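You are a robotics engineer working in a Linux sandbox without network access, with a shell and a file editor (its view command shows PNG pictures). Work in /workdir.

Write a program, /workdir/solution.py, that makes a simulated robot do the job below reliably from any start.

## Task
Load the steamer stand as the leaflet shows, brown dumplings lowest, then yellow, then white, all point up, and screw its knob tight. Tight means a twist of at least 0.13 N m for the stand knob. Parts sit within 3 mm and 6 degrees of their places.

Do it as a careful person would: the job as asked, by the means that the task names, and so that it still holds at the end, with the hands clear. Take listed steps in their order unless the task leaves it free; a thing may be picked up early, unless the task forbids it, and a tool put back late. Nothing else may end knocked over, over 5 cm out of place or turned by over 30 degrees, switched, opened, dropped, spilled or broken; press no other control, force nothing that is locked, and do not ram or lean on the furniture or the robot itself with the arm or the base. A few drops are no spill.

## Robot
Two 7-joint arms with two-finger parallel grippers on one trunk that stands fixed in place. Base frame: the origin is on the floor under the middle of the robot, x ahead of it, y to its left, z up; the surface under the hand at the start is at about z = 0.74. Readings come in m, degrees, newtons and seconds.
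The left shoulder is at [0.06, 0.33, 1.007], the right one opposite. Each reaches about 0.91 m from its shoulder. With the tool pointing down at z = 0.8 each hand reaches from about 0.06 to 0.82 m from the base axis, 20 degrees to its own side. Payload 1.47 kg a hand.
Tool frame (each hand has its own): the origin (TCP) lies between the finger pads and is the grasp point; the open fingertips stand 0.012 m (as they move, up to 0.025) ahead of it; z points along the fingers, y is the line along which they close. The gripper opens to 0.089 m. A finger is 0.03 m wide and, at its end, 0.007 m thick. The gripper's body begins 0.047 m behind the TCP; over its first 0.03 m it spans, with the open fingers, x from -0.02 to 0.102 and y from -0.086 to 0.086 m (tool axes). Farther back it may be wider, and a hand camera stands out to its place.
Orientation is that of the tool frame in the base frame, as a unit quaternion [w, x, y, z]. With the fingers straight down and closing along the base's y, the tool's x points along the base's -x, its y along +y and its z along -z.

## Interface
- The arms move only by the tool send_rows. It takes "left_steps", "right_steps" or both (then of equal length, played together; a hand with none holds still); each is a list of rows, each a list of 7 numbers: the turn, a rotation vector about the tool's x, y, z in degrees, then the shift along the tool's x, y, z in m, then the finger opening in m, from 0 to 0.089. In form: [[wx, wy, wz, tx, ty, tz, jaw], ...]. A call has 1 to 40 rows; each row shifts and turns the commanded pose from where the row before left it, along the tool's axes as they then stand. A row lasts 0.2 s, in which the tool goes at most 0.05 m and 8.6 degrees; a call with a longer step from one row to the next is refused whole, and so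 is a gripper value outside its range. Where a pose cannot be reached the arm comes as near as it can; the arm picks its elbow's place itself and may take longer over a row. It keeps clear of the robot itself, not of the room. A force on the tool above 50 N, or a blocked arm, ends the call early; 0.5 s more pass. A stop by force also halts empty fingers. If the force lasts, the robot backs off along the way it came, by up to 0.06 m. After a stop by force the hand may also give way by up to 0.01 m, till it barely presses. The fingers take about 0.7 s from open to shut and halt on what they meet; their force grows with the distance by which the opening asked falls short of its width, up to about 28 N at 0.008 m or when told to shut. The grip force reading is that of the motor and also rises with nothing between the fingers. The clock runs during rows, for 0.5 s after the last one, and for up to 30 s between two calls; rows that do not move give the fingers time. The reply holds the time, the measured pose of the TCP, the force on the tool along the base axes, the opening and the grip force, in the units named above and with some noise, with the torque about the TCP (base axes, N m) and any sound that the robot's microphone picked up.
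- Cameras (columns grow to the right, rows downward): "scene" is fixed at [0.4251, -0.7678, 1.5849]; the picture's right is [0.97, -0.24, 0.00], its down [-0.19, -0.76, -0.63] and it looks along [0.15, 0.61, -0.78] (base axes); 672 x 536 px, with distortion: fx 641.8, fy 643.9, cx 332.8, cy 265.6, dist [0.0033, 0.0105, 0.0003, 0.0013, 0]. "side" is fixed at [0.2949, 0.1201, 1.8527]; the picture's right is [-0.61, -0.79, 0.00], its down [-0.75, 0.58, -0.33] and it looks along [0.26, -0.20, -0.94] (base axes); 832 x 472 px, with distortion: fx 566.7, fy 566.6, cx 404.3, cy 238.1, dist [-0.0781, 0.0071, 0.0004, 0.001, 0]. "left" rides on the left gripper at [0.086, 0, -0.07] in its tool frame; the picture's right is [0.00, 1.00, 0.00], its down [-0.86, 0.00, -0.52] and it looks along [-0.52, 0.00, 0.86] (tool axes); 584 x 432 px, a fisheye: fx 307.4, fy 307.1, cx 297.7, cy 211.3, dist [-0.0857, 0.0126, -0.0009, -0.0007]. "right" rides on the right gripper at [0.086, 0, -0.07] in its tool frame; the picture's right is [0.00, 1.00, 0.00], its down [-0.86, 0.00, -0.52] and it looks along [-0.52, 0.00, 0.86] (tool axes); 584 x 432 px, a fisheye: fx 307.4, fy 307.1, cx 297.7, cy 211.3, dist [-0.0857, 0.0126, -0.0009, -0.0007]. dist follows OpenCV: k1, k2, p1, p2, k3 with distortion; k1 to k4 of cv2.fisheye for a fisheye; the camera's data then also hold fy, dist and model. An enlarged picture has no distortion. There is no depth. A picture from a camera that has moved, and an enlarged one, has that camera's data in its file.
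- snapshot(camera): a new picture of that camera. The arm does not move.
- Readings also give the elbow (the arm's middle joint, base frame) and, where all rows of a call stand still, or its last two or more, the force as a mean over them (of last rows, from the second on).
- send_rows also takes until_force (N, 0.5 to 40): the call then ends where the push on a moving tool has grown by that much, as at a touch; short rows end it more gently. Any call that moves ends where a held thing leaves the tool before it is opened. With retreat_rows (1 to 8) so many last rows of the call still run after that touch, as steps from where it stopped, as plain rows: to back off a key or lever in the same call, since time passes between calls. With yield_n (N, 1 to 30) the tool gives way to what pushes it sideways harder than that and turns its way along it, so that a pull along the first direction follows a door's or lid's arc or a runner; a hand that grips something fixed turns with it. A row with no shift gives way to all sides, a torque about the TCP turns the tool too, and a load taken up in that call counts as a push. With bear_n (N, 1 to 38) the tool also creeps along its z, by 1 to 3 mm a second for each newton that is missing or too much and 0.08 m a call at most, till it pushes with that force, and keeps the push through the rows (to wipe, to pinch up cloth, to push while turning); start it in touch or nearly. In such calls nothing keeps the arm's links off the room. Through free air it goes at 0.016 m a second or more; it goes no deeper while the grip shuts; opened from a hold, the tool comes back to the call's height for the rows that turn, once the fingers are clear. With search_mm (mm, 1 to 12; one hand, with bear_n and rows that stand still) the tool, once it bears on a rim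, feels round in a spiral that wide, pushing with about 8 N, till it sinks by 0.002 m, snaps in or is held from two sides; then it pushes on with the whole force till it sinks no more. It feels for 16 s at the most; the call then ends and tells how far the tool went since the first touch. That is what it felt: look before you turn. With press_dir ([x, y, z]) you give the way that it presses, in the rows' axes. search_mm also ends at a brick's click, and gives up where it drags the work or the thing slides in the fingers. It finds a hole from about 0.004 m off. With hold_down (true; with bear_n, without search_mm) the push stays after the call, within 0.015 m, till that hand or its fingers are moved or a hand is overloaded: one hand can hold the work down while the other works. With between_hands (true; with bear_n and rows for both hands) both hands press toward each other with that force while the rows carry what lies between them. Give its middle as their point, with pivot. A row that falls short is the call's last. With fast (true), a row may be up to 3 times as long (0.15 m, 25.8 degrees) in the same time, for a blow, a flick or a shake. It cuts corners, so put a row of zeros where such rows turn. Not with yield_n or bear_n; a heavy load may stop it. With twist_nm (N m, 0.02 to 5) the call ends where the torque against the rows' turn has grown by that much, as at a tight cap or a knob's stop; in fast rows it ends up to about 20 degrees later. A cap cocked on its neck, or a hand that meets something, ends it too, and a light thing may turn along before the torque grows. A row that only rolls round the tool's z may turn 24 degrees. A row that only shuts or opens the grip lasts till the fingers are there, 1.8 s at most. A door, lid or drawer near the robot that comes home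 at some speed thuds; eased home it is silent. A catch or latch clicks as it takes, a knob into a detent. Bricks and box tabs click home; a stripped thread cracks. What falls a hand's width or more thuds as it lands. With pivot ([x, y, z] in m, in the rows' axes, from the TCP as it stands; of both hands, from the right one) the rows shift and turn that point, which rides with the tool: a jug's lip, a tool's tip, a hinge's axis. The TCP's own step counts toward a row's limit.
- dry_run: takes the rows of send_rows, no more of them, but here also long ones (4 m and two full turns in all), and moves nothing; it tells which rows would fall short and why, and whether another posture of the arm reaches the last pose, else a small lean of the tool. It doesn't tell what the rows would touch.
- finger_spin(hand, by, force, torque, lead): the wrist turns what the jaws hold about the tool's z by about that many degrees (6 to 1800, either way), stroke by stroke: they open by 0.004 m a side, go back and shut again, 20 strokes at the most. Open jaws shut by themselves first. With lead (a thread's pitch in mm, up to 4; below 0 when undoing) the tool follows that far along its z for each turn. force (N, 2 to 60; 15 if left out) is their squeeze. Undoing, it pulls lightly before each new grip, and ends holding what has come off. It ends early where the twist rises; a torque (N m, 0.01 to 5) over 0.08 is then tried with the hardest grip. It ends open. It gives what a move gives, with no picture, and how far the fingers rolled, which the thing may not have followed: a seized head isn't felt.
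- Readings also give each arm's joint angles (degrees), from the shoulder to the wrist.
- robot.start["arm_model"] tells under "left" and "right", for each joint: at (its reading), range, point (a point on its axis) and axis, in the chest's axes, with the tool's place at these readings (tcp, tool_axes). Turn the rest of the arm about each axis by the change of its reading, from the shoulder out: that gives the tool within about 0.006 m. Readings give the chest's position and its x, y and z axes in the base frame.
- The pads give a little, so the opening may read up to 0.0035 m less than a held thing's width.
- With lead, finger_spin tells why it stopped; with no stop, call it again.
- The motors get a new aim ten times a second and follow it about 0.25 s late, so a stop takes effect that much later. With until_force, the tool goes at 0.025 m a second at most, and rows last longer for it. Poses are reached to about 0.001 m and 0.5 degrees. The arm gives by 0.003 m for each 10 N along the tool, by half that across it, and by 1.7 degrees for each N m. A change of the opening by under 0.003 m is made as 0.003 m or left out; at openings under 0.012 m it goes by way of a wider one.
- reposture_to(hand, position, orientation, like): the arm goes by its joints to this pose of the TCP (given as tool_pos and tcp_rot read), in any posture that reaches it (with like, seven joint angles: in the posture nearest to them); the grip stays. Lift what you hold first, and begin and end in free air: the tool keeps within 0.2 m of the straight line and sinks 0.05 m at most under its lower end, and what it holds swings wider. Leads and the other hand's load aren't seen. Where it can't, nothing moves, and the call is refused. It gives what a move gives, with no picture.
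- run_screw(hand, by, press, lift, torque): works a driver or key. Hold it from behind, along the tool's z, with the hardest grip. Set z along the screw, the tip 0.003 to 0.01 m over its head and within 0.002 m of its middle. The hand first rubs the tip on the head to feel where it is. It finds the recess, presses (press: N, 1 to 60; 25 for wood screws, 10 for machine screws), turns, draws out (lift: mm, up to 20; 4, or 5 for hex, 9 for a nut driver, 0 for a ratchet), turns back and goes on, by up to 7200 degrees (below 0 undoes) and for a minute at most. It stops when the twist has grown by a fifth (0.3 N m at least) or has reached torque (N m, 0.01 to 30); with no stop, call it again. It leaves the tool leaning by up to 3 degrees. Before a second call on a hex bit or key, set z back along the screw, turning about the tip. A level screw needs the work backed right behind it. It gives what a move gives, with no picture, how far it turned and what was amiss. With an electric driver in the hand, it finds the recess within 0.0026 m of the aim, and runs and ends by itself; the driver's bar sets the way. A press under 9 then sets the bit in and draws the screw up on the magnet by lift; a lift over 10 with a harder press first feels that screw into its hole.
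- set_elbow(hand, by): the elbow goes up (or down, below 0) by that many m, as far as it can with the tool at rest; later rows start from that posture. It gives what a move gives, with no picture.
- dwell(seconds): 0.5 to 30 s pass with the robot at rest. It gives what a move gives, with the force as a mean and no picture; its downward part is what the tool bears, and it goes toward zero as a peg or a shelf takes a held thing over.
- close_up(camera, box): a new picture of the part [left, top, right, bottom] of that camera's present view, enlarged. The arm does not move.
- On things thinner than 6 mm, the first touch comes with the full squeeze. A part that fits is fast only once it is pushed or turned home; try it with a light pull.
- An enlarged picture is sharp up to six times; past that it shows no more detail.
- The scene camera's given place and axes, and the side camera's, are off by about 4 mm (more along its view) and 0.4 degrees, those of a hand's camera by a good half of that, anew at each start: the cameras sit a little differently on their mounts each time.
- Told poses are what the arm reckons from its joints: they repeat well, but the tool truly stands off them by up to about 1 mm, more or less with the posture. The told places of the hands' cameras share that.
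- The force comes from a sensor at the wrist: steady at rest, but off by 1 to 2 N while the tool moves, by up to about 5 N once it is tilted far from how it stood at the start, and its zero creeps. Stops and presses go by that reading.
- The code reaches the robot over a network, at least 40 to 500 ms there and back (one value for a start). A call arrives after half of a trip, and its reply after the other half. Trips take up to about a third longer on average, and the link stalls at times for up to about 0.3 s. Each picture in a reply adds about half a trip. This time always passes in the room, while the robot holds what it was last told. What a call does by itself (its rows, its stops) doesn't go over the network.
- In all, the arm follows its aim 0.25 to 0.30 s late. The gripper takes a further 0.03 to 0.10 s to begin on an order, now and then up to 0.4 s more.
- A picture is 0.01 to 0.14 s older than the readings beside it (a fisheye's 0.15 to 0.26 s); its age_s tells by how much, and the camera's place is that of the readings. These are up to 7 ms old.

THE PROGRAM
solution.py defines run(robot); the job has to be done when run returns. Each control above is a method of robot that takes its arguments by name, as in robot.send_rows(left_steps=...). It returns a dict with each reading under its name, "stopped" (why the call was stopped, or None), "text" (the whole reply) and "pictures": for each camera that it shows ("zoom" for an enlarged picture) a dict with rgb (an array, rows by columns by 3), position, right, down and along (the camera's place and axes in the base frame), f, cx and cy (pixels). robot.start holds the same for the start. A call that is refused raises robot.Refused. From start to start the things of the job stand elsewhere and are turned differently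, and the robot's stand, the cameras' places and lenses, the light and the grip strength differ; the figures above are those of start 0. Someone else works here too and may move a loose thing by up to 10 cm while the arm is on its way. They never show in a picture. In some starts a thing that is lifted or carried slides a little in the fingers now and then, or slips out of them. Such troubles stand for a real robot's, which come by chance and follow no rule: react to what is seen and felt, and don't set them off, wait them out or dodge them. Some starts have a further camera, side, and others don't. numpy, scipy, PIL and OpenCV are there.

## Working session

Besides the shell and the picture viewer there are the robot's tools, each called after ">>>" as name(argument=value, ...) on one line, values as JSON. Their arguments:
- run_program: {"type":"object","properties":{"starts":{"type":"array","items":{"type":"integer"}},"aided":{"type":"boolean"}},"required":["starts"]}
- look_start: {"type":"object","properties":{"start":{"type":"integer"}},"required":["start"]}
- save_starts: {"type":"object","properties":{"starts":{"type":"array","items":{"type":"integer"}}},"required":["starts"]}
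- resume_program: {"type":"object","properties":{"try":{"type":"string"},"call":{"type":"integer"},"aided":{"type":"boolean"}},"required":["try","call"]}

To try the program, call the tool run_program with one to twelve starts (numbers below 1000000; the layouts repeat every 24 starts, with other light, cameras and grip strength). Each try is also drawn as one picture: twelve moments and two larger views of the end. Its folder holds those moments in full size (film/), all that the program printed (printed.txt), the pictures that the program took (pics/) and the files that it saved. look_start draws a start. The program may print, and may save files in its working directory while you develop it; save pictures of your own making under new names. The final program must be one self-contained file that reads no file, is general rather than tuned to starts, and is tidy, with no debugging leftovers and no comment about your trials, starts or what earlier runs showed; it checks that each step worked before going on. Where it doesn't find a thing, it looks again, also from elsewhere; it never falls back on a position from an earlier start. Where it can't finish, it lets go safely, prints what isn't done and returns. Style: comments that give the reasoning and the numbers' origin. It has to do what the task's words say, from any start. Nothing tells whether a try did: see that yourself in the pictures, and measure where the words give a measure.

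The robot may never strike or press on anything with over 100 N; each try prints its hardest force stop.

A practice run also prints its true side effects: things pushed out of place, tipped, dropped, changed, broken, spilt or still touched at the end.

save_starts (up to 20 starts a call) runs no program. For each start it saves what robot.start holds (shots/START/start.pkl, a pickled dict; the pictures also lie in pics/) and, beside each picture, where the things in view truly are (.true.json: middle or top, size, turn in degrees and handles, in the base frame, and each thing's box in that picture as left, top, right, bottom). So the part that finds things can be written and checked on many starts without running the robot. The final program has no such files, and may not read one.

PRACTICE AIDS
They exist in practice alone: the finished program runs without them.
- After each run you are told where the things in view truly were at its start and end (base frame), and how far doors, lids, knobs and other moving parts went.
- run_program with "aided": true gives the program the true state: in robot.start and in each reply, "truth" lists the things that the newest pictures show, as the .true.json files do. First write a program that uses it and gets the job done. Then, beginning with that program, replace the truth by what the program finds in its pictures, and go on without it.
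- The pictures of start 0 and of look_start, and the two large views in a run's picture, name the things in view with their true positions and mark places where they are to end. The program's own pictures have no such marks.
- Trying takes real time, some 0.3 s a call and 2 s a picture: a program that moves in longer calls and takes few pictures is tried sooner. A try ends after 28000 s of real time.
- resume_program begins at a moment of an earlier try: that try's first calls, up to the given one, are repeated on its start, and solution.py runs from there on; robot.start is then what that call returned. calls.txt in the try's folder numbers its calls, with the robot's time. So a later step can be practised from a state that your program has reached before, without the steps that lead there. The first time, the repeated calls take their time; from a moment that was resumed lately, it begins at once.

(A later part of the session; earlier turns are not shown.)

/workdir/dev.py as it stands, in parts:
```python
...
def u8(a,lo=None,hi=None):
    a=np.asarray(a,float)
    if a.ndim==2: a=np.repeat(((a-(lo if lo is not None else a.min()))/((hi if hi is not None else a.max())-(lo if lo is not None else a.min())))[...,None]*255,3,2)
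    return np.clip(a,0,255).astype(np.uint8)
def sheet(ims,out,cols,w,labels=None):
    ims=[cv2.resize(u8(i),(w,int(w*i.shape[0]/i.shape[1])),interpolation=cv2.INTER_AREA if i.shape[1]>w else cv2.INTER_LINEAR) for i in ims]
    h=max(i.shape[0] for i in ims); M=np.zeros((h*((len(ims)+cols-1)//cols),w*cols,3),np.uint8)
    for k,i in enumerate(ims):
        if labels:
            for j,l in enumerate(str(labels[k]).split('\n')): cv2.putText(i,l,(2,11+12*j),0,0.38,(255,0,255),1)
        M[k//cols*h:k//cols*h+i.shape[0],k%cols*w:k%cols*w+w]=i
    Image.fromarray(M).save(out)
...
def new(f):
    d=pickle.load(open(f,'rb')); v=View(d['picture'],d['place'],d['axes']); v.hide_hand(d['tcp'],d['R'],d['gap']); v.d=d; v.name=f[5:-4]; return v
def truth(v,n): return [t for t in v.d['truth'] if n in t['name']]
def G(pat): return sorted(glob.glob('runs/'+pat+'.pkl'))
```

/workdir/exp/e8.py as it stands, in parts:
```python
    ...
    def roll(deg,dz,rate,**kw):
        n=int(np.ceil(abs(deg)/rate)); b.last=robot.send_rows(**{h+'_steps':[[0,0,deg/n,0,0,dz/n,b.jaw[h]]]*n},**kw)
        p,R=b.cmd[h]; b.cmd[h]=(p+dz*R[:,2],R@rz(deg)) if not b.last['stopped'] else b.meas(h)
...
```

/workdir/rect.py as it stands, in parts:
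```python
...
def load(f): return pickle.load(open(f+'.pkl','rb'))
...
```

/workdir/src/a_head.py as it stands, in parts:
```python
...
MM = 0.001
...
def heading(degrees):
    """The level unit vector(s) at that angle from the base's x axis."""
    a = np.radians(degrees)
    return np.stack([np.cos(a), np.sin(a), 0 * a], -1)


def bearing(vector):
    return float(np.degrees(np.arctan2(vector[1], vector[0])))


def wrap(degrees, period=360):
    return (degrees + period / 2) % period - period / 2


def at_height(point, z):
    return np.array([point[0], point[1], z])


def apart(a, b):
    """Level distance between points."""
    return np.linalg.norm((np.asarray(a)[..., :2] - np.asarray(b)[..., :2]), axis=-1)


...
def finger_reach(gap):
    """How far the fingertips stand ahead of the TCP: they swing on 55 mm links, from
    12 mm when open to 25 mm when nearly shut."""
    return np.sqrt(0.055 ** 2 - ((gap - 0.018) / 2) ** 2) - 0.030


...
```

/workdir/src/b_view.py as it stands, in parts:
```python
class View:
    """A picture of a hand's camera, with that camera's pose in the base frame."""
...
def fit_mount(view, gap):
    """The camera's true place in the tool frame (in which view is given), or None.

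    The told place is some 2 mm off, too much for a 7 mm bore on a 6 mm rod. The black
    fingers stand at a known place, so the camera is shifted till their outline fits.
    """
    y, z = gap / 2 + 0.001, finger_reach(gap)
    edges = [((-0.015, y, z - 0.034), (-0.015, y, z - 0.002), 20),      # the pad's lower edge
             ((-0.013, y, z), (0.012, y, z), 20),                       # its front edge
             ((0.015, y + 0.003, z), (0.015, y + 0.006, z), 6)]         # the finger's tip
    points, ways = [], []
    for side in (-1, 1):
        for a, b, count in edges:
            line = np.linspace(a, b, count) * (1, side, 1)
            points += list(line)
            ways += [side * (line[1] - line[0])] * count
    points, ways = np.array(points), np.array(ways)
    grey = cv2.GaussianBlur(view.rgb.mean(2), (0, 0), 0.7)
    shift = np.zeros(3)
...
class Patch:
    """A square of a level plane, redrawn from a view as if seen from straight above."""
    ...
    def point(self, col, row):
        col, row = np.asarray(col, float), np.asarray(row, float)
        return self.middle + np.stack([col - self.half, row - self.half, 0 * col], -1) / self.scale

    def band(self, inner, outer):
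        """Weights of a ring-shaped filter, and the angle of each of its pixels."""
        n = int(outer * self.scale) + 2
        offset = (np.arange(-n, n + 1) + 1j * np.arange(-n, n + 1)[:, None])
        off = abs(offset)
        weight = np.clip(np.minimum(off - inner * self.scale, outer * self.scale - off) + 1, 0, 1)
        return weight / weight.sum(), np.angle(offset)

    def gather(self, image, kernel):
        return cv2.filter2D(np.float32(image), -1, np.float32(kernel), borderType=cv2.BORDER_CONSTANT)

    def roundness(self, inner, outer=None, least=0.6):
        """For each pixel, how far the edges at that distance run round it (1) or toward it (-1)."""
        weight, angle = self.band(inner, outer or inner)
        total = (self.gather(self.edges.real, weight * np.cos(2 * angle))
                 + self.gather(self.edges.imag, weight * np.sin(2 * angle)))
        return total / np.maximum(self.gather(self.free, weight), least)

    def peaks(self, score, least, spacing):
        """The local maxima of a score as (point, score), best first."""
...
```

>>> run_program(starts=[0,3,5,6,26,32,33,35,37,38], aided=true)

```text
start 0: the program ran to its end; ended at 69 s after 41 calls; force stops 0; side effects: none; picture: runs/016_start0/film.png
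truly, at the start (base frame, m): steamer stand middle [0.645, -0.067, 0.819], turned -99.0 degrees; steamer plate middle [0.534, 0.206, 0.755], turned -87.0 degrees; brown dumpling middle [0.496, -0.224, 0.759], turned 87.0 degrees; brown dumpling middle [0.577, -0.298, 0.759], turned 127.0 degrees; brown dumpling middle [0.863, -0.427, 0.755], turned 159.0 degrees; spacer sleeve middle [0.465, -0.446, 0.755], turned 87.0 degrees; steamer plate middle [0.668, 0.293, 0.755], turned -87.0 degrees; yellow dumpling middle [0.581, -0.228, 0.759], turned 96.0 degrees; yellow dumpling middle [0.752, -0.227, 0.755], turned 174.0 degrees; yellow dumpling middle [0.489, -0.364, 0.759], turned 176.0 degrees; spacer sleeve middle [0.531, -0.449, 0.755], turned 87.0 degrees; steamer plate middle [0.676, 0.133, 0.755], turned -87.0 degrees; white dumpling middle [0.65, -0.303, 0.759], turned -157.0 degrees; white dumpling middle [0.492, -0.294, 0.759], turned 145.0 degrees; white dumpling middle [0.574, -0.368, 0.759], turned -175.0 degrees; spacer sleeve middle [0.597, -0.452, 0.755], turned 87.0 degrees
truly, at the end (base frame, m): steamer stand middle [0.645, -0.067, 0.819], turned -99.0 degrees; steamer plate middle [0.534, 0.206, 0.755], turned -87.0 degrees; brown dumpling middle [0.496, -0.224, 0.759], turned 87.0 degrees; brown dumpling middle [0.577, -0.298, 0.759], turned 127.0 degrees; brown dumpling middle [0.863, -0.427, 0.755], turned 159.0 degrees; spacer sleeve middle [0.465, -0.446, 0.755], turned 87.0 degrees; steamer plate middle [0.668, 0.293, 0.755], turned -87.0 degrees; yellow dumpling middle [0.581, -0.228, 0.759], turned 96.0 degrees; yellow dumpling middle [0.752, -0.227, 0.755], turned 174.0 degrees; yellow dumpling middle [0.489, -0.364, 0.759], turned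 176.0 degrees; spacer sleeve middle [0.531, -0.449, 0.755], turned 87.0 degrees; steamer plate middle [0.676, 0.133, 0.755], turned -87.0 degrees; white dumpling middle [0.65, -0.303, 0.759], turned -157.0 degrees; white dumpling middle [0.492, -0.294, 0.759], turned 145.0 degrees; white dumpling middle [0.574, -0.368, 0.759], turned -175.0 degrees; spacer sleeve middle [0.597, -0.452, 0.755], turned 87.0 degrees

start 3: the program ran to its end; ended at 62 s after 41 calls; force stops 0; side effects: none; picture: runs/016_start3/film.png
truly, at the start (base frame, m): steamer stand middle [0.551, -0.021, 0.819], turned -94.0 degrees; steamer plate middle [0.474, 0.252, 0.755], turned -92.0 degrees; brown dumpling middle [0.45, -0.18, 0.759], turned 90.0 degrees; brown dumpling middle [0.535, -0.25, 0.759], turned 130.0 degrees; brown dumpling middle [0.714, -0.142, 0.755], turned 134.0 degrees; spacer sleeve middle [0.43, -0.403, 0.755], turned 90.0 degrees; steamer plate middle [0.633, 0.347, 0.755], turned 8.0 degrees; yellow dumpling middle [0.535, -0.18, 0.759], turned 99.0 degrees; yellow dumpling middle [0.657, -0.408, 0.759], turned 29.0 degrees; yellow dumpling middle [0.45, -0.32, 0.759], turned 179.0 degrees; spacer sleeve middle [0.496, -0.403, 0.755], turned 90.0 degrees; steamer plate middle [0.619, 0.177, 0.755], turned 180.0 degrees; white dumpling middle [0.616, -0.264, 0.759], turned -120.0 degrees; white dumpling middle [0.45, -0.25, 0.759], turned 148.0 degrees; white dumpling middle [0.535, -0.32, 0.759], turned -172.0 degrees; spacer sleeve middle [0.562, -0.403, 0.755], turned 90.0 degrees
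truly, at the end (base frame, m): steamer stand middle [0.551, -0.021, 0.819], turned -94.0 degrees; steamer plate middle [0.474, 0.252, 0.755], turned -92.0 degrees; brown dumpling middle [0.45, -0.18, 0.759], turned 90.0 degrees; brown dumpling middle [0.535, -0.25, 0.759], turned 130.0 degrees; brown dumpling middle [0.714, -0.142, 0.755], turned 134.0 degrees; spacer sleeve middle [0.43, -0.403, 0.755], turned 90.0 degrees; steamer plate middle [0.633, 0.347, 0.755], turned 8.0 degrees; yellow dumpling middle [0.535, -0.18, 0.759], turned 99.0 degrees; yellow dumpling middle [0.657, -0.408, 0.759], turned 29.0 degrees; yellow dumpling middle [0.45, -0.32, 0.759], turned 179.0 degrees; spacer sleeve middle [0.496, -0.403, 0.755], turned 90.0 degrees; steamer plate middle [0.619, 0.177, 0.755], turned 180.0 degrees; white dumpling middle [0.616, -0.264, 0.759], turned -120.0 degrees; white dumpling middle [0.45, -0.25, 0.759], turned 148.0 degrees; white dumpling middle [0.535, -0.32, 0.759], turned -172.0 degrees; spacer sleeve middle [0.562, -0.403, 0.755], turned 90.0 degrees

start 5: the program ran to its end; ended at 76 s after 41 calls; force stops 0; side effects: none; picture: runs/016_start5/film.png
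truly, at the start (base frame, m): steamer stand middle [0.594, 0.107, 0.819], turned -7.0 degrees; steamer plate middle [0.536, 0.366, 0.755], turned -94.0 degrees; brown dumpling middle [0.488, -0.049, 0.759], turned 92.0 degrees; brown dumpling middle [0.576, -0.116, 0.759], turned 132.0 degrees; brown dumpling middle [0.708, -0.224, 0.759], turned 129.0 degrees; spacer sleeve middle [0.477, -0.273, 0.755], turned 92.0 degrees; steamer plate middle [0.679, 0.436, 0.755], turned -94.0 degrees; yellow dumpling middle [0.573, -0.046, 0.759], turned 101.0 degrees; yellow dumpling middle [0.824, -0.184, 0.755], turned 61.0 degrees; yellow dumpling middle [0.494, -0.189, 0.759], turned -179.0 degrees; spacer sleeve middle [0.543, -0.27, 0.755], turned 92.0 degrees; steamer plate middle [0.668, 0.276, 0.755], turned -94.0 degrees; white dumpling middle [0.759, -0.063, 0.755], turned -147.0 degrees; white dumpling middle [0.491, -0.119, 0.759], turned 150.0 degrees; white dumpling middle [0.579, -0.186, 0.759], turned -170.0 degrees; spacer sleeve middle [0.609, -0.268, 0.755], turned 92.0 degrees
truly, at the end (base frame, m): steamer stand middle [0.594, 0.107, 0.819], turned -7.0 degrees; steamer plate middle [0.536, 0.366, 0.755], turned -94.0 degrees; brown dumpling middle [0.488, -0.049, 0.759], turned 92.0 degrees; brown dumpling middle [0.576, -0.116, 0.759], turned 132.0 degrees; brown dumpling middle [0.708, -0.224, 0.759], turned 129.0 degrees; spacer sleeve middle [0.477, -0.273, 0.755], turned 92.0 degrees; steamer plate middle [0.679, 0.436, 0.755], turned -94.0 degrees; yellow dumpling middle [0.573, -0.046, 0.759], turned 101.0 degrees; yellow dumpling middle [0.824, -0.184, 0.755], turned 61.0 degrees; yellow dumpling middle [0.494, -0.189, 0.759], turned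 -179.0 degrees; spacer sleeve middle [0.543, -0.27, 0.755], turned 92.0 degrees; steamer plate middle [0.668, 0.276, 0.755], turned -94.0 degrees; white dumpling middle [0.759, -0.063, 0.755], turned -147.0 degrees; white dumpling middle [0.491, -0.119, 0.759], turned 150.0 degrees; white dumpling middle [0.579, -0.186, 0.759], turned -170.0 degrees; spacer sleeve middle [0.609, -0.268, 0.755], turned 92.0 degrees

start 6: the program ran to its end; ended at 67 s after 41 calls; force stops 0; side effects: none; picture: runs/016_start6/film.png
truly, at the start (base frame, m): steamer stand middle [0.608, 0.077, 0.819], turned -173.0 degrees; steamer plate middle [0.556, 0.341, 0.755], turned -91.0 degrees; brown dumpling middle [0.55, -0.08, 0.759], turned 90.0 degrees; brown dumpling middle [0.635, -0.15, 0.759], turned 130.0 degrees; brown dumpling middle [0.724, -0.103, 0.759], turned -126.0 degrees; spacer sleeve middle [0.53, -0.303, 0.755], turned 90.0 degrees; steamer plate middle [0.696, 0.417, 0.755], turned -91.0 degrees; yellow dumpling middle [0.635, -0.08, 0.759], turned 99.0 degrees; yellow dumpling middle [0.874, -0.179, 0.755], turned -111.0 degrees; yellow dumpling middle [0.55, -0.22, 0.759], turned 179.0 degrees; spacer sleeve middle [0.596, -0.303, 0.755], turned 90.0 degrees; steamer plate middle [0.692, 0.257, 0.755], turned -91.0 degrees; white dumpling middle [0.818, -0.085, 0.755], turned -8.0 degrees; white dumpling middle [0.55, -0.15, 0.759], turned 148.0 degrees; white dumpling middle [0.635, -0.22, 0.759], turned -172.0 degrees; spacer sleeve middle [0.662, -0.303, 0.755], turned 90.0 degrees
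truly, at the end (base frame, m): steamer stand middle [0.608, 0.077, 0.819], turned -173.0 degrees; steamer plate middle [0.556, 0.341, 0.755], turned -91.0 degrees; brown dumpling middle [0.55, -0.08, 0.759], turned 90.0 degrees; brown dumpling middle [0.635, -0.15, 0.759], turned 130.0 degrees; brown dumpling middle [0.724, -0.103, 0.759], turned -126.0 degrees; spacer sleeve middle [0.53, -0.303, 0.755], turned 90.0 degrees; steamer plate middle [0.696, 0.417, 0.755], turned -91.0 degrees; yellow dumpling middle [0.635, -0.08, 0.759], turned 99.0 degrees; yellow dumpling middle [0.874, -0.179, 0.755], turned -111.0 degrees; yellow dumpling middle [0.55, -0.22, 0.759], turned 179.0 degrees; spacer sleeve middle [0.596, -0.303, 0.755], turned 90.0 degrees; steamer plate middle [0.692, 0.257, 0.755], turned -91.0 degrees; white dumpling middle [0.818, -0.085, 0.755], turned -8.0 degrees; white dumpling middle [0.55, -0.15, 0.759], turned 148.0 degrees; white dumpling middle [0.635, -0.22, 0.759], turned -172.0 degrees; spacer sleeve middle [0.662, -0.303, 0.755], turned 90.0 degrees

start 26: the program ran to its end; ended at 68 s after 41 calls; force stops 0; side effects: none; picture: runs/016_start26/film.png
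truly, at the start (base frame, m): steamer stand middle [0.664, 0.071, 0.819], turned -93.0 degrees; steamer plate middle [0.572, 0.327, 0.755], turned -79.0 degrees; brown dumpling middle [0.544, -0.089, 0.759], turned 91.0 degrees; brown dumpling middle [0.63, -0.158, 0.759], turned 131.0 degrees; brown dumpling middle [0.859, -0.194, 0.755], turned 105.0 degrees; spacer sleeve middle [0.527, -0.312, 0.755], turned 91.0 degrees; steamer plate middle [0.693, 0.431, 0.755], turned -79.0 degrees; yellow dumpling middle [0.629, -0.088, 0.759], turned 100.0 degrees; yellow dumpling middle [0.697, -0.238, 0.759], turned 63.0 degrees; yellow dumpling middle [0.546, -0.229, 0.759], turned 180.0 degrees; spacer sleeve middle [0.593, -0.311, 0.755], turned 91.0 degrees; steamer plate middle [0.722, 0.274, 0.755], turned -79.0 degrees; white dumpling middle [0.714, -0.086, 0.759], turned 109.0 degrees; white dumpling middle [0.545, -0.159, 0.759], turned 149.0 degrees; white dumpling middle [0.631, -0.228, 0.759], turned -171.0 degrees; spacer sleeve middle [0.659, -0.31, 0.755], turned 91.0 degrees
truly, at the end (base frame, m): steamer stand middle [0.664, 0.071, 0.819], turned -93.0 degrees; steamer plate middle [0.572, 0.327, 0.755], turned -79.0 degrees; brown dumpling middle [0.544, -0.089, 0.759], turned 91.0 degrees; brown dumpling middle [0.63, -0.158, 0.759], turned 131.0 degrees; brown dumpling middle [0.859, -0.194, 0.755], turned 105.0 degrees; spacer sleeve middle [0.527, -0.312, 0.755], turned 91.0 degrees; steamer plate middle [0.693, 0.431, 0.755], turned -79.0 degrees; yellow dumpling middle [0.629, -0.088, 0.759], turned 100.0 degrees; yellow dumpling middle [0.697, -0.238, 0.759], turned 63.0 degrees; yellow dumpling middle [0.546, -0.229, 0.759], turned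 180.0 degrees; spacer sleeve middle [0.593, -0.311, 0.755], turned 91.0 degrees; steamer plate middle [0.722, 0.274, 0.755], turned -79.0 degrees; white dumpling middle [0.714, -0.086, 0.759], turned 109.0 degrees; white dumpling middle [0.545, -0.159, 0.759], turned 149.0 degrees; white dumpling middle [0.631, -0.228, 0.759], turned -171.0 degrees; spacer sleeve middle [0.659, -0.31, 0.755], turned 91.0 degrees

start 32: the program ran to its end; ended at 70 s after 41 calls; force stops 0; side effects: none; picture: runs/016_start32/film.png
truly, at the start (base frame, m): steamer stand middle [0.648, 0.028, 0.819], turned -101.0 degrees; steamer plate middle [0.505, 0.276, 0.755], turned -89.0 degrees; brown dumpling middle [0.5, -0.13, 0.759], turned 90.0 degrees; brown dumpling middle [0.585, -0.2, 0.759], turned 130.0 degrees; brown dumpling middle [0.768, -0.209, 0.755], turned 103.0 degrees; spacer sleeve middle [0.48, -0.353, 0.755], turned 90.0 degrees; steamer plate middle [0.642, 0.358, 0.755], turned -89.0 degrees; yellow dumpling middle [0.585, -0.13, 0.759], turned 99.0 degrees; yellow dumpling middle [0.775, -0.31, 0.755], turned -42.0 degrees; yellow dumpling middle [0.5, -0.27, 0.759], turned 179.0 degrees; spacer sleeve middle [0.546, -0.353, 0.755], turned 90.0 degrees; steamer plate middle [0.644, 0.198, 0.755], turned -89.0 degrees; white dumpling middle [0.647, -0.184, 0.759], turned 18.0 degrees; white dumpling middle [0.5, -0.2, 0.759], turned 148.0 degrees; white dumpling middle [0.585, -0.27, 0.759], turned -172.0 degrees; spacer sleeve middle [0.612, -0.353, 0.755], turned 90.0 degrees
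truly, at the end (base frame, m): steamer stand middle [0.648, 0.028, 0.819], turned -101.0 degrees; steamer plate middle [0.505, 0.276, 0.755], turned -89.0 degrees; brown dumpling middle [0.5, -0.13, 0.759], turned 90.0 degrees; brown dumpling middle [0.585, -0.2, 0.759], turned 130.0 degrees; brown dumpling middle [0.768, -0.209, 0.755], turned 103.0 degrees; spacer sleeve middle [0.48, -0.353, 0.755], turned 90.0 degrees; steamer plate middle [0.642, 0.358, 0.755], turned -89.0 degrees; yellow dumpling middle [0.585, -0.13, 0.759], turned 99.0 degrees; yellow dumpling middle [0.775, -0.31, 0.755], turned -42.0 degrees; yellow dumpling middle [0.5, -0.27, 0.759], turned 179.0 degrees; spacer sleeve middle [0.546, -0.353, 0.755], turned 90.0 degrees; steamer plate middle [0.644, 0.198, 0.755], turned -89.0 degrees; white dumpling middle [0.647, -0.184, 0.759], turned 18.0 degrees; white dumpling middle [0.5, -0.2, 0.759], turned 148.0 degrees; white dumpling middle [0.585, -0.27, 0.759], turned -172.0 degrees; spacer sleeve middle [0.612, -0.353, 0.755], turned 90.0 degrees

start 33: the program ran to its end; ended at 60 s after 41 calls; force stops 0; side effects: none; picture: runs/016_start33/film.png
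truly, at the start (base frame, m): steamer stand middle [0.529, 0.09, 0.819], turned 9.0 degrees; steamer plate middle [0.459, 0.34, 0.755], turned -88.0 degrees; brown dumpling middle [0.432, -0.103, 0.759], turned 95.0 degrees; brown dumpling middle [0.523, -0.166, 0.759], turned 135.0 degrees; brown dumpling middle [0.657, -0.216, 0.759], turned -137.0 degrees; spacer sleeve middle [0.432, -0.327, 0.755], turned 95.0 degrees; steamer plate middle [0.594, 0.426, 0.755], turned -88.0 degrees; yellow dumpling middle [0.517, -0.096, 0.759], turned 104.0 degrees; yellow dumpling middle [0.609, -0.099, 0.759], turned -50.0 degrees; yellow dumpling middle [0.444, -0.243, 0.759], turned -176.0 degrees; spacer sleeve middle [0.497, -0.321, 0.755], turned 95.0 degrees; steamer plate middle [0.601, 0.266, 0.755], turned -88.0 degrees; white dumpling middle [0.664, -0.278, 0.759], turned -141.0 degrees; white dumpling middle [0.438, -0.173, 0.759], turned 153.0 degrees; white dumpling middle [0.529, -0.235, 0.759], turned -167.0 degrees; spacer sleeve middle [0.563, -0.316, 0.755], turned 95.0 degrees
truly, at the end (base frame, m): steamer stand middle [0.529, 0.09, 0.819], turned 9.0 degrees; steamer plate middle [0.459, 0.34, 0.755], turned -88.0 degrees; brown dumpling middle [0.432, -0.103, 0.759], turned 95.0 degrees; brown dumpling middle [0.523, -0.166, 0.759], turned 135.0 degrees; brown dumpling middle [0.574, -0.18, 0.759], turned -136.0 degrees; spacer sleeve middle [0.432, -0.327, 0.755], turned 95.0 degrees; steamer plate middle [0.594, 0.426, 0.755], turned -88.0 degrees; yellow dumpling middle [0.517, -0.096, 0.759], turned 104.0 degrees; yellow dumpling middle [0.609, -0.099, 0.759], turned -50.0 degrees; yellow dumpling middle [0.444, -0.243, 0.759], turned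 -176.0 degrees; spacer sleeve middle [0.497, -0.321, 0.755], turned 95.0 degrees; steamer plate middle [0.601, 0.266, 0.755], turned -88.0 degrees; white dumpling middle [0.664, -0.278, 0.759], turned -141.0 degrees; white dumpling middle [0.438, -0.173, 0.759], turned 153.0 degrees; white dumpling middle [0.529, -0.235, 0.759], turned -167.0 degrees; spacer sleeve middle [0.563, -0.316, 0.755], turned 95.0 degrees

start 35: the program ran to its end; ended at 61 s after 41 calls; force stops 0; side effects: none; picture: runs/016_start35/film.png
truly, at the start (base frame, m): steamer stand middle [0.681, 0.068, 0.819], turned -92.0 degrees; steamer plate middle [0.594, 0.327, 0.755], turned -92.0 degrees; brown dumpling middle [0.54, -0.087, 0.759], turned 89.0 degrees; brown dumpling middle [0.624, -0.159, 0.759], turned 129.0 degrees; brown dumpling middle [0.836, -0.239, 0.755], turned 177.0 degrees; spacer sleeve middle [0.516, -0.31, 0.755], turned 89.0 degrees; steamer plate middle [0.757, 0.42, 0.755], turned -27.0 degrees; yellow dumpling middle [0.625, -0.089, 0.759], turned 98.0 degrees; yellow dumpling middle [0.83, -0.172, 0.755], turned -151.0 degrees; yellow dumpling middle [0.537, -0.227, 0.759], turned 178.0 degrees; spacer sleeve middle [0.582, -0.311, 0.755], turned 89.0 degrees; steamer plate middle [0.73, 0.243, 0.755], turned -92.0 degrees; white dumpling middle [0.733, -0.259, 0.759], turned -169.0 degrees; white dumpling middle [0.539, -0.157, 0.759], turned 147.0 degrees; white dumpling middle [0.622, -0.229, 0.759], turned -173.0 degrees; spacer sleeve middle [0.648, -0.312, 0.755], turned 89.0 degrees
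truly, at the end (base frame, m): steamer stand middle [0.681, 0.068, 0.819], turned -92.0 degrees; steamer plate middle [0.594, 0.327, 0.755], turned -92.0 degrees; brown dumpling middle [0.54, -0.087, 0.759], turned 89.0 degrees; brown dumpling middle [0.624, -0.159, 0.759], turned 129.0 degrees; brown dumpling middle [0.836, -0.239, 0.755], turned 177.0 degrees; spacer sleeve middle [0.516, -0.31, 0.755], turned 89.0 degrees; steamer plate middle [0.757, 0.42, 0.755], turned -27.0 degrees; yellow dumpling middle [0.625, -0.089, 0.759], turned 98.0 degrees; yellow dumpling middle [0.83, -0.172, 0.755], turned -151.0 degrees; yellow dumpling middle [0.537, -0.227, 0.759], turned 178.0 degrees; spacer sleeve middle [0.582, -0.311, 0.755], turned 89.0 degrees; steamer plate middle [0.73, 0.243, 0.755], turned -92.0 degrees; white dumpling middle [0.733, -0.259, 0.759], turned -169.0 degrees; white dumpling middle [0.539, -0.157, 0.759], turned 147.0 degrees; white dumpling middle [0.622, -0.229, 0.759], turned -173.0 degrees; spacer sleeve middle [0.648, -0.312, 0.755], turned 89.0 degrees

start 37: the program ran to its end; ended at 61 s after 41 calls; force stops 0; side effects: none; picture: runs/016_start37/film.png
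truly, at the start (base frame, m): steamer stand middle [0.609, 0.009, 0.819], turned -89.0 degrees; steamer plate middle [0.526, 0.295, 0.755], turned -99.0 degrees; brown dumpling middle [0.5, -0.13, 0.759], turned 90.0 degrees; brown dumpling middle [0.585, -0.2, 0.759], turned 130.0 degrees; brown dumpling middle [0.705, -0.29, 0.759], turned -138.0 degrees; spacer sleeve middle [0.48, -0.353, 0.755], turned 90.0 degrees; steamer plate middle [0.694, 0.364, 0.755], turned -1.0 degrees; yellow dumpling middle [0.585, -0.13, 0.759], turned 99.0 degrees; yellow dumpling middle [0.874, -0.307, 0.755], turned -94.0 degrees; yellow dumpling middle [0.5, -0.27, 0.759], turned 179.0 degrees; spacer sleeve middle [0.546, -0.353, 0.755], turned 90.0 degrees; steamer plate middle [0.676, 0.185, 0.755], turned -22.0 degrees; white dumpling middle [0.678, -0.185, 0.759], turned 79.0 degrees; white dumpling middle [0.5, -0.2, 0.759], turned 148.0 degrees; white dumpling middle [0.585, -0.27, 0.759], turned -172.0 degrees; spacer sleeve middle [0.612, -0.353, 0.755], turned 90.0 degrees
truly, at the end (base frame, m): steamer stand middle [0.609, 0.009, 0.819], turned -89.0 degrees; steamer plate middle [0.526, 0.295, 0.755], turned -99.0 degrees; brown dumpling middle [0.5, -0.13, 0.759], turned 90.0 degrees; brown dumpling middle [0.585, -0.2, 0.759], turned 130.0 degrees; brown dumpling middle [0.705, -0.29, 0.759], turned -138.0 degrees; spacer sleeve middle [0.48, -0.353, 0.755], turned 90.0 degrees; steamer plate middle [0.694, 0.364, 0.755], turned -1.0 degrees; yellow dumpling middle [0.585, -0.13, 0.759], turned 99.0 degrees; yellow dumpling middle [0.874, -0.307, 0.755], turned -94.0 degrees; yellow dumpling middle [0.5, -0.27, 0.759], turned 179.0 degrees; spacer sleeve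 middle [0.546, -0.353, 0.755], turned 90.0 degrees; steamer plate middle [0.676, 0.185, 0.755], turned -22.0 degrees; white dumpling middle [0.678, -0.185, 0.759], turned 79.0 degrees; white dumpling middle [0.5, -0.2, 0.759], turned 148.0 degrees; white dumpling middle [0.585, -0.27, 0.759], turned -172.0 degrees; spacer sleeve middle [0.612, -0.353, 0.755], turned 90.0 degrees

start 38: the program ran to its end; ended at 72 s after 41 calls; force stops 0; side effects: none; picture: runs/016_start38/film.png
truly, at the start (base frame, m): steamer stand middle [0.66, -0.049, 0.819], turned -99.0 degrees; steamer plate middle [0.576, 0.223, 0.755], turned -95.0 degrees; brown dumpling middle [0.537, -0.265, 0.759], turned 100.0 degrees; brown dumpling middle [0.633, -0.32, 0.759], turned 140.0 degrees; brown dumpling middle [0.803, -0.319, 0.755], turned -176.0 degrees; spacer sleeve middle [0.555, -0.488, 0.755], turned 100.0 degrees; steamer plate middle [0.72, 0.29, 0.755], turned -95.0 degrees; yellow dumpling middle [0.621, -0.251, 0.759], turned 109.0 degrees; yellow dumpling middle [0.722, -0.402, 0.759], turned -79.0 degrees; yellow dumpling middle [0.561, -0.403, 0.759], turned -171.0 degrees; spacer sleeve middle [0.62, -0.477, 0.755], turned 100.0 degrees; steamer plate middle [0.706, 0.131, 0.755], turned -95.0 degrees; white dumpling middle [0.705, -0.237, 0.759], turned 118.0 degrees; white dumpling middle [0.549, -0.334, 0.759], turned 158.0 degrees; white dumpling middle [0.644, -0.389, 0.759], turned -162.0 degrees; spacer sleeve middle [0.685, -0.466, 0.755], turned 100.0 degrees
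truly, at the end (base frame, m): steamer stand middle [0.66, -0.049, 0.819], turned -99.0 degrees; steamer plate middle [0.576, 0.223, 0.755], turned -95.0 degrees; brown dumpling middle [0.537, -0.265, 0.759], turned 100.0 degrees; brown dumpling middle [0.633, -0.32, 0.759], turned 140.0 degrees; brown dumpling middle [0.833, -0.405, 0.755], turned -175.0 degrees; spacer sleeve middle [0.555, -0.488, 0.755], turned 100.0 degrees; steamer plate middle [0.72, 0.29, 0.755], turned -95.0 degrees; yellow dumpling middle [0.621, -0.251, 0.759], turned 109.0 degrees; yellow dumpling middle [0.722, -0.402, 0.759], turned -79.0 degrees; yellow dumpling middle [0.561, -0.403, 0.759], turned -171.0 degrees; spacer sleeve middle [0.62, -0.477, 0.755], turned 100.0 degrees; steamer plate middle [0.706, 0.131, 0.755], turned -95.0 degrees; white dumpling middle [0.705, -0.237, 0.759], turned 118.0 degrees; white dumpling middle [0.549, -0.334, 0.759], turned 158.0 degrees; white dumpling middle [0.644, -0.389, 0.759], turned -162.0 degrees; spacer sleeve middle [0.685, -0.466, 0.755], turned 100.0 degrees
```

```bash
cd /workdir; ls -d runs/016*
```

```text
runs/016_start0
runs/016_start26
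runs/016_start3
runs/016_start32
runs/016_start33
runs/016_start35
runs/016_start37
runs/016_start38
runs/016_start5
runs/016_start6
```

```bash
cd /workdir; cat > src/c_find.py <<'EOF'


def find_dots(patch):
    """The dark steam holes of the plates, 4.5 mm wide."""
    grey = patch.rgb.mean(2)
    inside = patch.gather(grey, patch.band(0, 1.3 * MM)[0])
    around = patch.gather(grey, patch.band(3.2 * MM, 3.6 * MM)[0])
    score = patch.roundness(2.25 * MM, least=0.9) * (inside < 0.92 * around)
    return np.array([point for point, _ in patch.peaks(score, 0.4, 2 * MM)]).reshape(-1, 3)
EOF
cat > t4.py <<'EOF'
from dev import *
A=[];E=[]
for f in G('01[56]*/v*plate'):
    v=new(f); t=min(truth(v,'plate'),key=lambda t:apart(t['centre'],v.place)); c=at_height(t['centre'],.756)
    p=Patch(v,c,.07); D=find_dots(p); D=D[(apart(D,c)>.03)&(apart(D,c)<.061)]
    if len(D)!=12: print(v.name,len(D)); continue
    m=D.mean(0); r=apart(D,m)*1e3; a=wrap(np.array([bearing(d-m) for d in D])-t['yaw']-90-60,120); o=np.argsort(r)
    A.append(np.r_[r[o[:3]].mean(),r[o[3:9]].mean(),r[o[9:]].mean(),abs(a[o[3:9]]-a.mean()).mean(),a.mean()])
    f_=heading(bearing(v.d['R'][:,2])); e=(m-c)*1e3; E.append([e@f_,e@v.d['R'][:,1]]); print(v.name,A[-1].round(2),np.round(E[-1],2),(v.d['mount']*1e3).round(1))
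print(np.mean(A,0),np.std(A,0),np.mean(E,0),np.std(E,0))
EOF
python3 t4.py
```

```text
015_start4/v009_plate 13
015_start4/v010_plate 13
016_start0/v009_plate [34.26 46.41 56.52  9.02 -0.04] [0.87 0.47] [ 88.    2.1 -68.9]
016_start0/v010_plate [34.26 46.37 56.45  8.99  0.05] [0.69 0.68] [ 88.    2.1 -68.9]
016_start26/v009_plate [34.22 46.3  56.41  9.02 -0.29] [-0.25  0.34] [ 88.9  -0.4 -73.1]
016_start26/v010_plate [34.25 46.33 56.44  8.99 -0.14] [-0.03 -0.3 ] [ 88.9  -0.4 -73.1]
016_start3/v009_plate [34.1  46.2  56.25  9.    0.41] [0.72 0.07] [ 83.8  -1.2 -66.2]
016_start3/v010_plate [34.07 46.07 56.07  8.99  0.05] [-0.04  2.29] [ 83.8  -1.2 -66.2]
016_start32/v009_plate [34.16 46.25 56.33  9.02 -0.22] [ 0.92 -0.13] [ 85.6   2.5 -70.6]
016_start32/v010_plate [34.16 46.2  56.21  8.98 -0.18] [0.56 0.25] [ 85.6   2.5 -70.6]
016_start33/v009_plate [34.2  46.24 56.34  9.01  0.4 ] [0.4  0.69] [ 83.8   2.  -70.6]
016_start33/v010_plate [34.4  46.53 56.65  8.99  0.52] [0.71 0.77] [ 83.8   2.  -70.6]
016_start35/v009_plate [34.26 46.33 56.44  9.02  0.32] [1.37 2.01] [ 89.5   1.4 -74. ]
016_start35/v010_plate 13
016_start37/v009_plate [34.25 46.35 56.45  9.   -0.69] [1.05 0.05] [ 88.1   1.2 -70.5]
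016_start37/v010_plate [34.32 46.43 56.5   8.99 -0.07] [ 0.98 -1.61] [ 88.1   1.2 -70.5]
016_start38/v009_plate [34.37 46.53 56.68  8.99 -0.06] [1.09 0.24] [ 85.    0.  -67.7]
016_start38/v010_plate [34.44 46.63 56.72  8.98 -0.02] [1.49 0.22] [ 85.    0.  -67.7]
016_start5/v009_plate [34.13 46.16 56.22  9.   -0.05] [0.79 0.23] [ 86.5   0.5 -71. ]
016_start5/v010_plate [34.25 46.35 56.4   8.99 -0.04] [1.2  0.64] [ 86.5   0.5 -71. ]
016_start6/v009_plate [34.14 46.17 56.23  8.99 -0.44] [-0.25  0.94] [ 85.9   0.2 -69.8]
016_start6/v010_plate [34.16 46.21 56.22  9.01 -0.24] [-0.26  0.16] [ 85.9   0.2 -69.8]
[34.2322 46.3185 56.3956  8.999  -0.0388] [0.0973 0.1393 0.169  0.0127 0.2912] [0.6331 0.4228] [0.5435 0.7958]
```

```bash
cd /workdir; python3 - <<'EOF'
s=open('src/b_view.py').read()
s=s.replace("""    y, z = gap / 2 + 0.001, finger_reach(gap)
    edges = [((-0.015, y, z - 0.034), (-0.015, y, z - 0.002), 20),      # the pad's lower edge
             ((-0.013, y, z), (0.012, y, z), 20),                       # its front edge
             ((0.015, y + 0.003, z), (0.015, y + 0.006, z), 6)]         # the finger's tip
""","""    y, z = gap / 2 + 0.0005, finger_reach(gap)
    edges = [((-0.0158, y, z - 0.034), (-0.0158, y, z - 0.002), 20),    # the pad's lower edge
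             ((-0.0138, y, z), (0.0112, y, z), 20),                     # its front edge
             ((0.0142, y + 0.003, z), (0.0142, y + 0.006, z), 6)]       # the finger's tip
""")
open('src/b_view.py','w').write(s)
s=open('dev.py').read()
s=s.replace("d=pickle.load(open(f,'rb')); v=View(d['picture'],d['place'],d['axes'])","d=pickle.load(open(f,'rb'))\n    if f[5:8]<'017': d['place']=d['place']+d['R']@np.array([-1.4e-3,0,0.95e-3])\n    v=View(d['picture'],d['place'],d['axes'])")
open('dev.py','w').write(s)
EOF
cat > src/c_find.py <<'EOF'


# A plate's twelve steam holes lie in three diamonds between the cups; as complex numbers,
# for a cup in the direction 0 (radii and angles measured in pictures from above).
HOLES = np.array([radius * MM * np.exp(1j * np.radians(group + side))
                  for group in (60, 180, 300) for radius, side in ((34, 0), (56, 0), (46, -9), (46, 9))])


def find_holes(patch):
    """The dark dots of a steam hole's size, 4.5 mm, as complex numbers."""
    grey = patch.rgb.mean(2)
    inside = patch.gather(grey, patch.band(0, 1.3 * MM)[0])
    around = patch.gather(grey, patch.band(3.2 * MM, 3.6 * MM)[0])
    score = patch.roundness(2.25 * MM, least=0.9) * (inside < 0.92 * around)
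    return np.array([complex(*point[:2]) for point, _ in patch.peaks(score, 0.4, 2 * MM)[:200]])


def find_plates(patch, slack=1.5 * MM):
    """The plates whose faces lie about in the patch's plane, as (middle, bearing of a cup,
    seen holes, their places in HOLES). The shiny outline misleads; the holes never do."""
    dots, plates = find_holes(patch), []
    while len(dots) >= 6:
        span = dots[None, :] - dots[:, None]
        best = (0,)
        for inner, outer in zip(*np.nonzero(abs(abs(span) - 22 * MM) < 2 * MM)):
            pose = span[inner, outer] / (HOLES[1] - HOLES[0])
            pose /= abs(pose)
            middle = (dots[inner] + dots[outer] - pose * (HOLES[0] + HOLES[1])) / 2
            for reach in (5 * slack, 2 * slack, slack):
                off = abs(middle + pose * HOLES[:, None] - dots)
                hits = off.min(1) < reach
                seen, model = dots[off.argmin(1)[hits]], HOLES[hits]
                if len(seen) < 5:
                    break
                pose = np.vdot(model - model.mean(), seen) / np.sum(abs(model - model.mean()) ** 2)
                middle = seen.mean() - pose * model.mean()
            if len(seen) > best[0] and abs(abs(pose) - 1) < 0.06:
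                best = (len(seen), middle, pose, seen, model)
        if best[0] < 6:
            break
        _, middle, pose, seen, model = best
        plates.append((np.array([middle.real, middle.imag, patch.middle[2]]),
                       np.degrees(np.angle(pose)), seen, model))
        dots = dots[abs(dots - middle) > 0.062]
    return plates
EOF
cat > t4.py <<'EOF'
from dev import *
import time
E=[]
for f in G('01[56]*/v*plate'):
    v=new(f); t=min(truth(v,'plate'),key=lambda t:apart(t['centre'],v.place)); c=at_height(t['centre'],.756)
    P=find_plates(Patch(v,c,.09)); m,a,seen,mod=P[0]
    f_=heading(bearing(v.d['R'][:,2])); e=(m-c)*1e3; E.append([e@f_,e@v.d['R'][:,1],wrap(a-t['yaw']-90,120),len(seen),len(P),np.std(seen)/np.std(mod)])
print(np.mean(E,0),np.std(E,0))
for f in G('016*/v*survey'):
    v=new(f); t0=time.time(); P=find_plates(Patch(v,at_height(v.d['point'],.756),.24))
    T=truth(v,'plate'); print(v.name,'%.1f'%(time.time()-t0),len(T),[(len(p[2]),round(min([apart(t['centre'],p[0])*1e3 for t in T]+[999]),1)) for p in P]) if P or v.d['side']=='left' else 0
EOF
python3 t4.py | sed 's/np.float64//g'
```

```text
[ 0.43    0.4091 -0.0463 12.      1.      0.999 ] [0.5559 0.7853 0.2768 0.     0.     0.0029]
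016_start0/v005_survey 0.1 3 [(12, (0.9)), (12, (0.3))]
016_start0/v006_survey 0.1 3 [(12, (1.2)), (12, (1.2)), (12, (1.4))]
016_start0/v007_survey 0.1 3 [(12, (1.2)), (9, (1.4))]
016_start0/v008_survey 0.1 3 [(12, (1.1)), (7, (1.2))]
016_start26/v005_survey 0.1 3 [(12, (0.8)), (12, (1.2)), (12, (2.0))]
016_start26/v006_survey 0.1 3 [(12, (0.6)), (8, (0.7))]
016_start26/v007_survey 0.1 3 [(12, (0.2))]
016_start26/v008_survey 0.1 3 [(12, (1.2)), (12, (0.7))]
016_start3/v005_survey 0.1 3 [(12, (0.5)), (12, (0.6)), (12, (1.2))]
016_start3/v006_survey 0.1 3 [(12, (0.8)), (12, (1.2))]
016_start3/v007_survey 0.1 3 [(8, (0.4))]
016_start3/v008_survey 0.1 3 [(9, (0.4)), (8, (1.7))]
016_start32/v005_survey 0.1 3 [(12, (1.0)), (12, (0.5)), (12, (1.1))]
016_start32/v006_survey 0.1 3 [(12, (0.6)), (12, (0.9))]
016_start32/v007_survey 0.1 3 [(11, (1.5))]
016_start32/v008_survey 0.1 3 [(11, (1.0)), (8, (0.8))]
016_start33/v005_survey 0.1 3 [(12, (0.9)), (12, (1.8)), (12, (2.1))]
016_start33/v006_survey 0.1 3 [(12, (1.4)), (7, (1.5))]
016_start33/v007_survey 0.1 3 []
016_start33/v008_survey 0.1 3 [(8, (1.0)), (6, (1.0))]
016_start35/v005_survey 0.1 3 [(12, (1.9)), (12, (2.3)), (11, (2.8))]
016_start35/v006_survey 0.1 3 [(12, (1.5)), (8, (1.7))]
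016_start35/v007_survey 0.1 3 [(12, (0.2))]
016_start35/v008_survey 0.1 3 [(12, (0.8)), (12, (1.0)), (8, (1.4))]
016_start37/v005_survey 0.1 3 [(12, (2.3)), (12, (3.0)), (12, (2.4))]
016_start37/v006_survey 0.1 3 [(12, (1.3)), (12, (1.1))]
016_start37/v007_survey 0.1 3 [(12, (1.4))]
016_start37/v008_survey 0.1 3 [(12, (1.4)), (12, (0.9))]
016_start38/v005_survey 0.1 3 [(12, (1.0)), (12, (1.4))]
016_start38/v006_survey 0.1 3 [(12, (1.3)), (12, (0.9)), (12, (1.3))]
016_start38/v007_survey 0.1 3 [(12, (0.8)), (12, (0.8))]
016_start38/v008_survey 0.1 3 [(12, (1.4)), (7, (1.4))]
016_start5/v005_survey 0.1 3 [(12, (1.9)), (12, (1.5)), (12, (2.0))]
016_start5/v006_survey 0.1 3 [(12, (1.5))]
016_start5/v007_survey 0.1 3 [(8, (2.2))]
016_start5/v008_survey 0.1 3 [(12, (1.7)), (12, (2.4))]
016_start6/v005_survey 0.1 3 [(12, (1.8)), (12, (2.6)), (12, (1.7))]
016_start6/v006_survey 0.1 3 [(12, (2.5)), (8, (3.0))]
016_start6/v007_survey 0.1 3 [(12, (2.4))]
016_start6/v008_survey 0.1 3 [(12, (0.6)), (12, (1.7))]
```

```bash
cd /workdir; cat > t6.py <<'EOF'
from dev import *
def tint(rgb):
    l=np.log(rgb+8); return np.stack([l[...,0]-l[...,1],l[...,1]-l[...,2],0.35*l.mean(-1)],-1)
def blob(p,rin,rout):
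    F=tint(p.rgb); disc=p.gather(F,p.band(0,rin)[0]); small=p.gather(F,p.band(0,2.5*MM)[0])
    spread=np.sqrt(np.maximum(p.gather(small**2,p.band(0,rin)[0])-p.gather(small,p.band(0,rin)[0])**2,0).sum(2))
    C=[]
    for d in heading(np.arange(0,360,30))*rout*p.scale:
        sh=(-int(round(d[1])),-int(round(d[0])))
        C.append(np.linalg.norm(disc-np.roll(small,sh,(0,1)),axis=2)*np.roll(p.free,sh,(0,1)))
    return np.sort(C,0)[1:6].mean(0)*(p.gather(p.free,p.band(0,rin)[0])>.99),disc,spread
if __name__=='__main__':
    ims=[]
    for f in ['runs/016_start0/v004_survey.pkl','runs/016_start35/v003_survey.pkl','runs/016_start5/v002_survey.pkl','runs/016_start38/v001_survey.pkl']:
        v=new(f); p=Patch(v,at_height(v.d['point'],.756),.24,1000); s,disc,sp=blob(p,.011,.023); s2,_,_=blob(p,.007,.014)
        ims+=[p.rgb,u8(s-0.5*sp,0,.5),u8(p.roundness(.016),0,1),u8(s2,0,.5)]
    sheet(ims,'m1.png',4,480)
EOF
python3 t6.py
```

```text
(no output)
```

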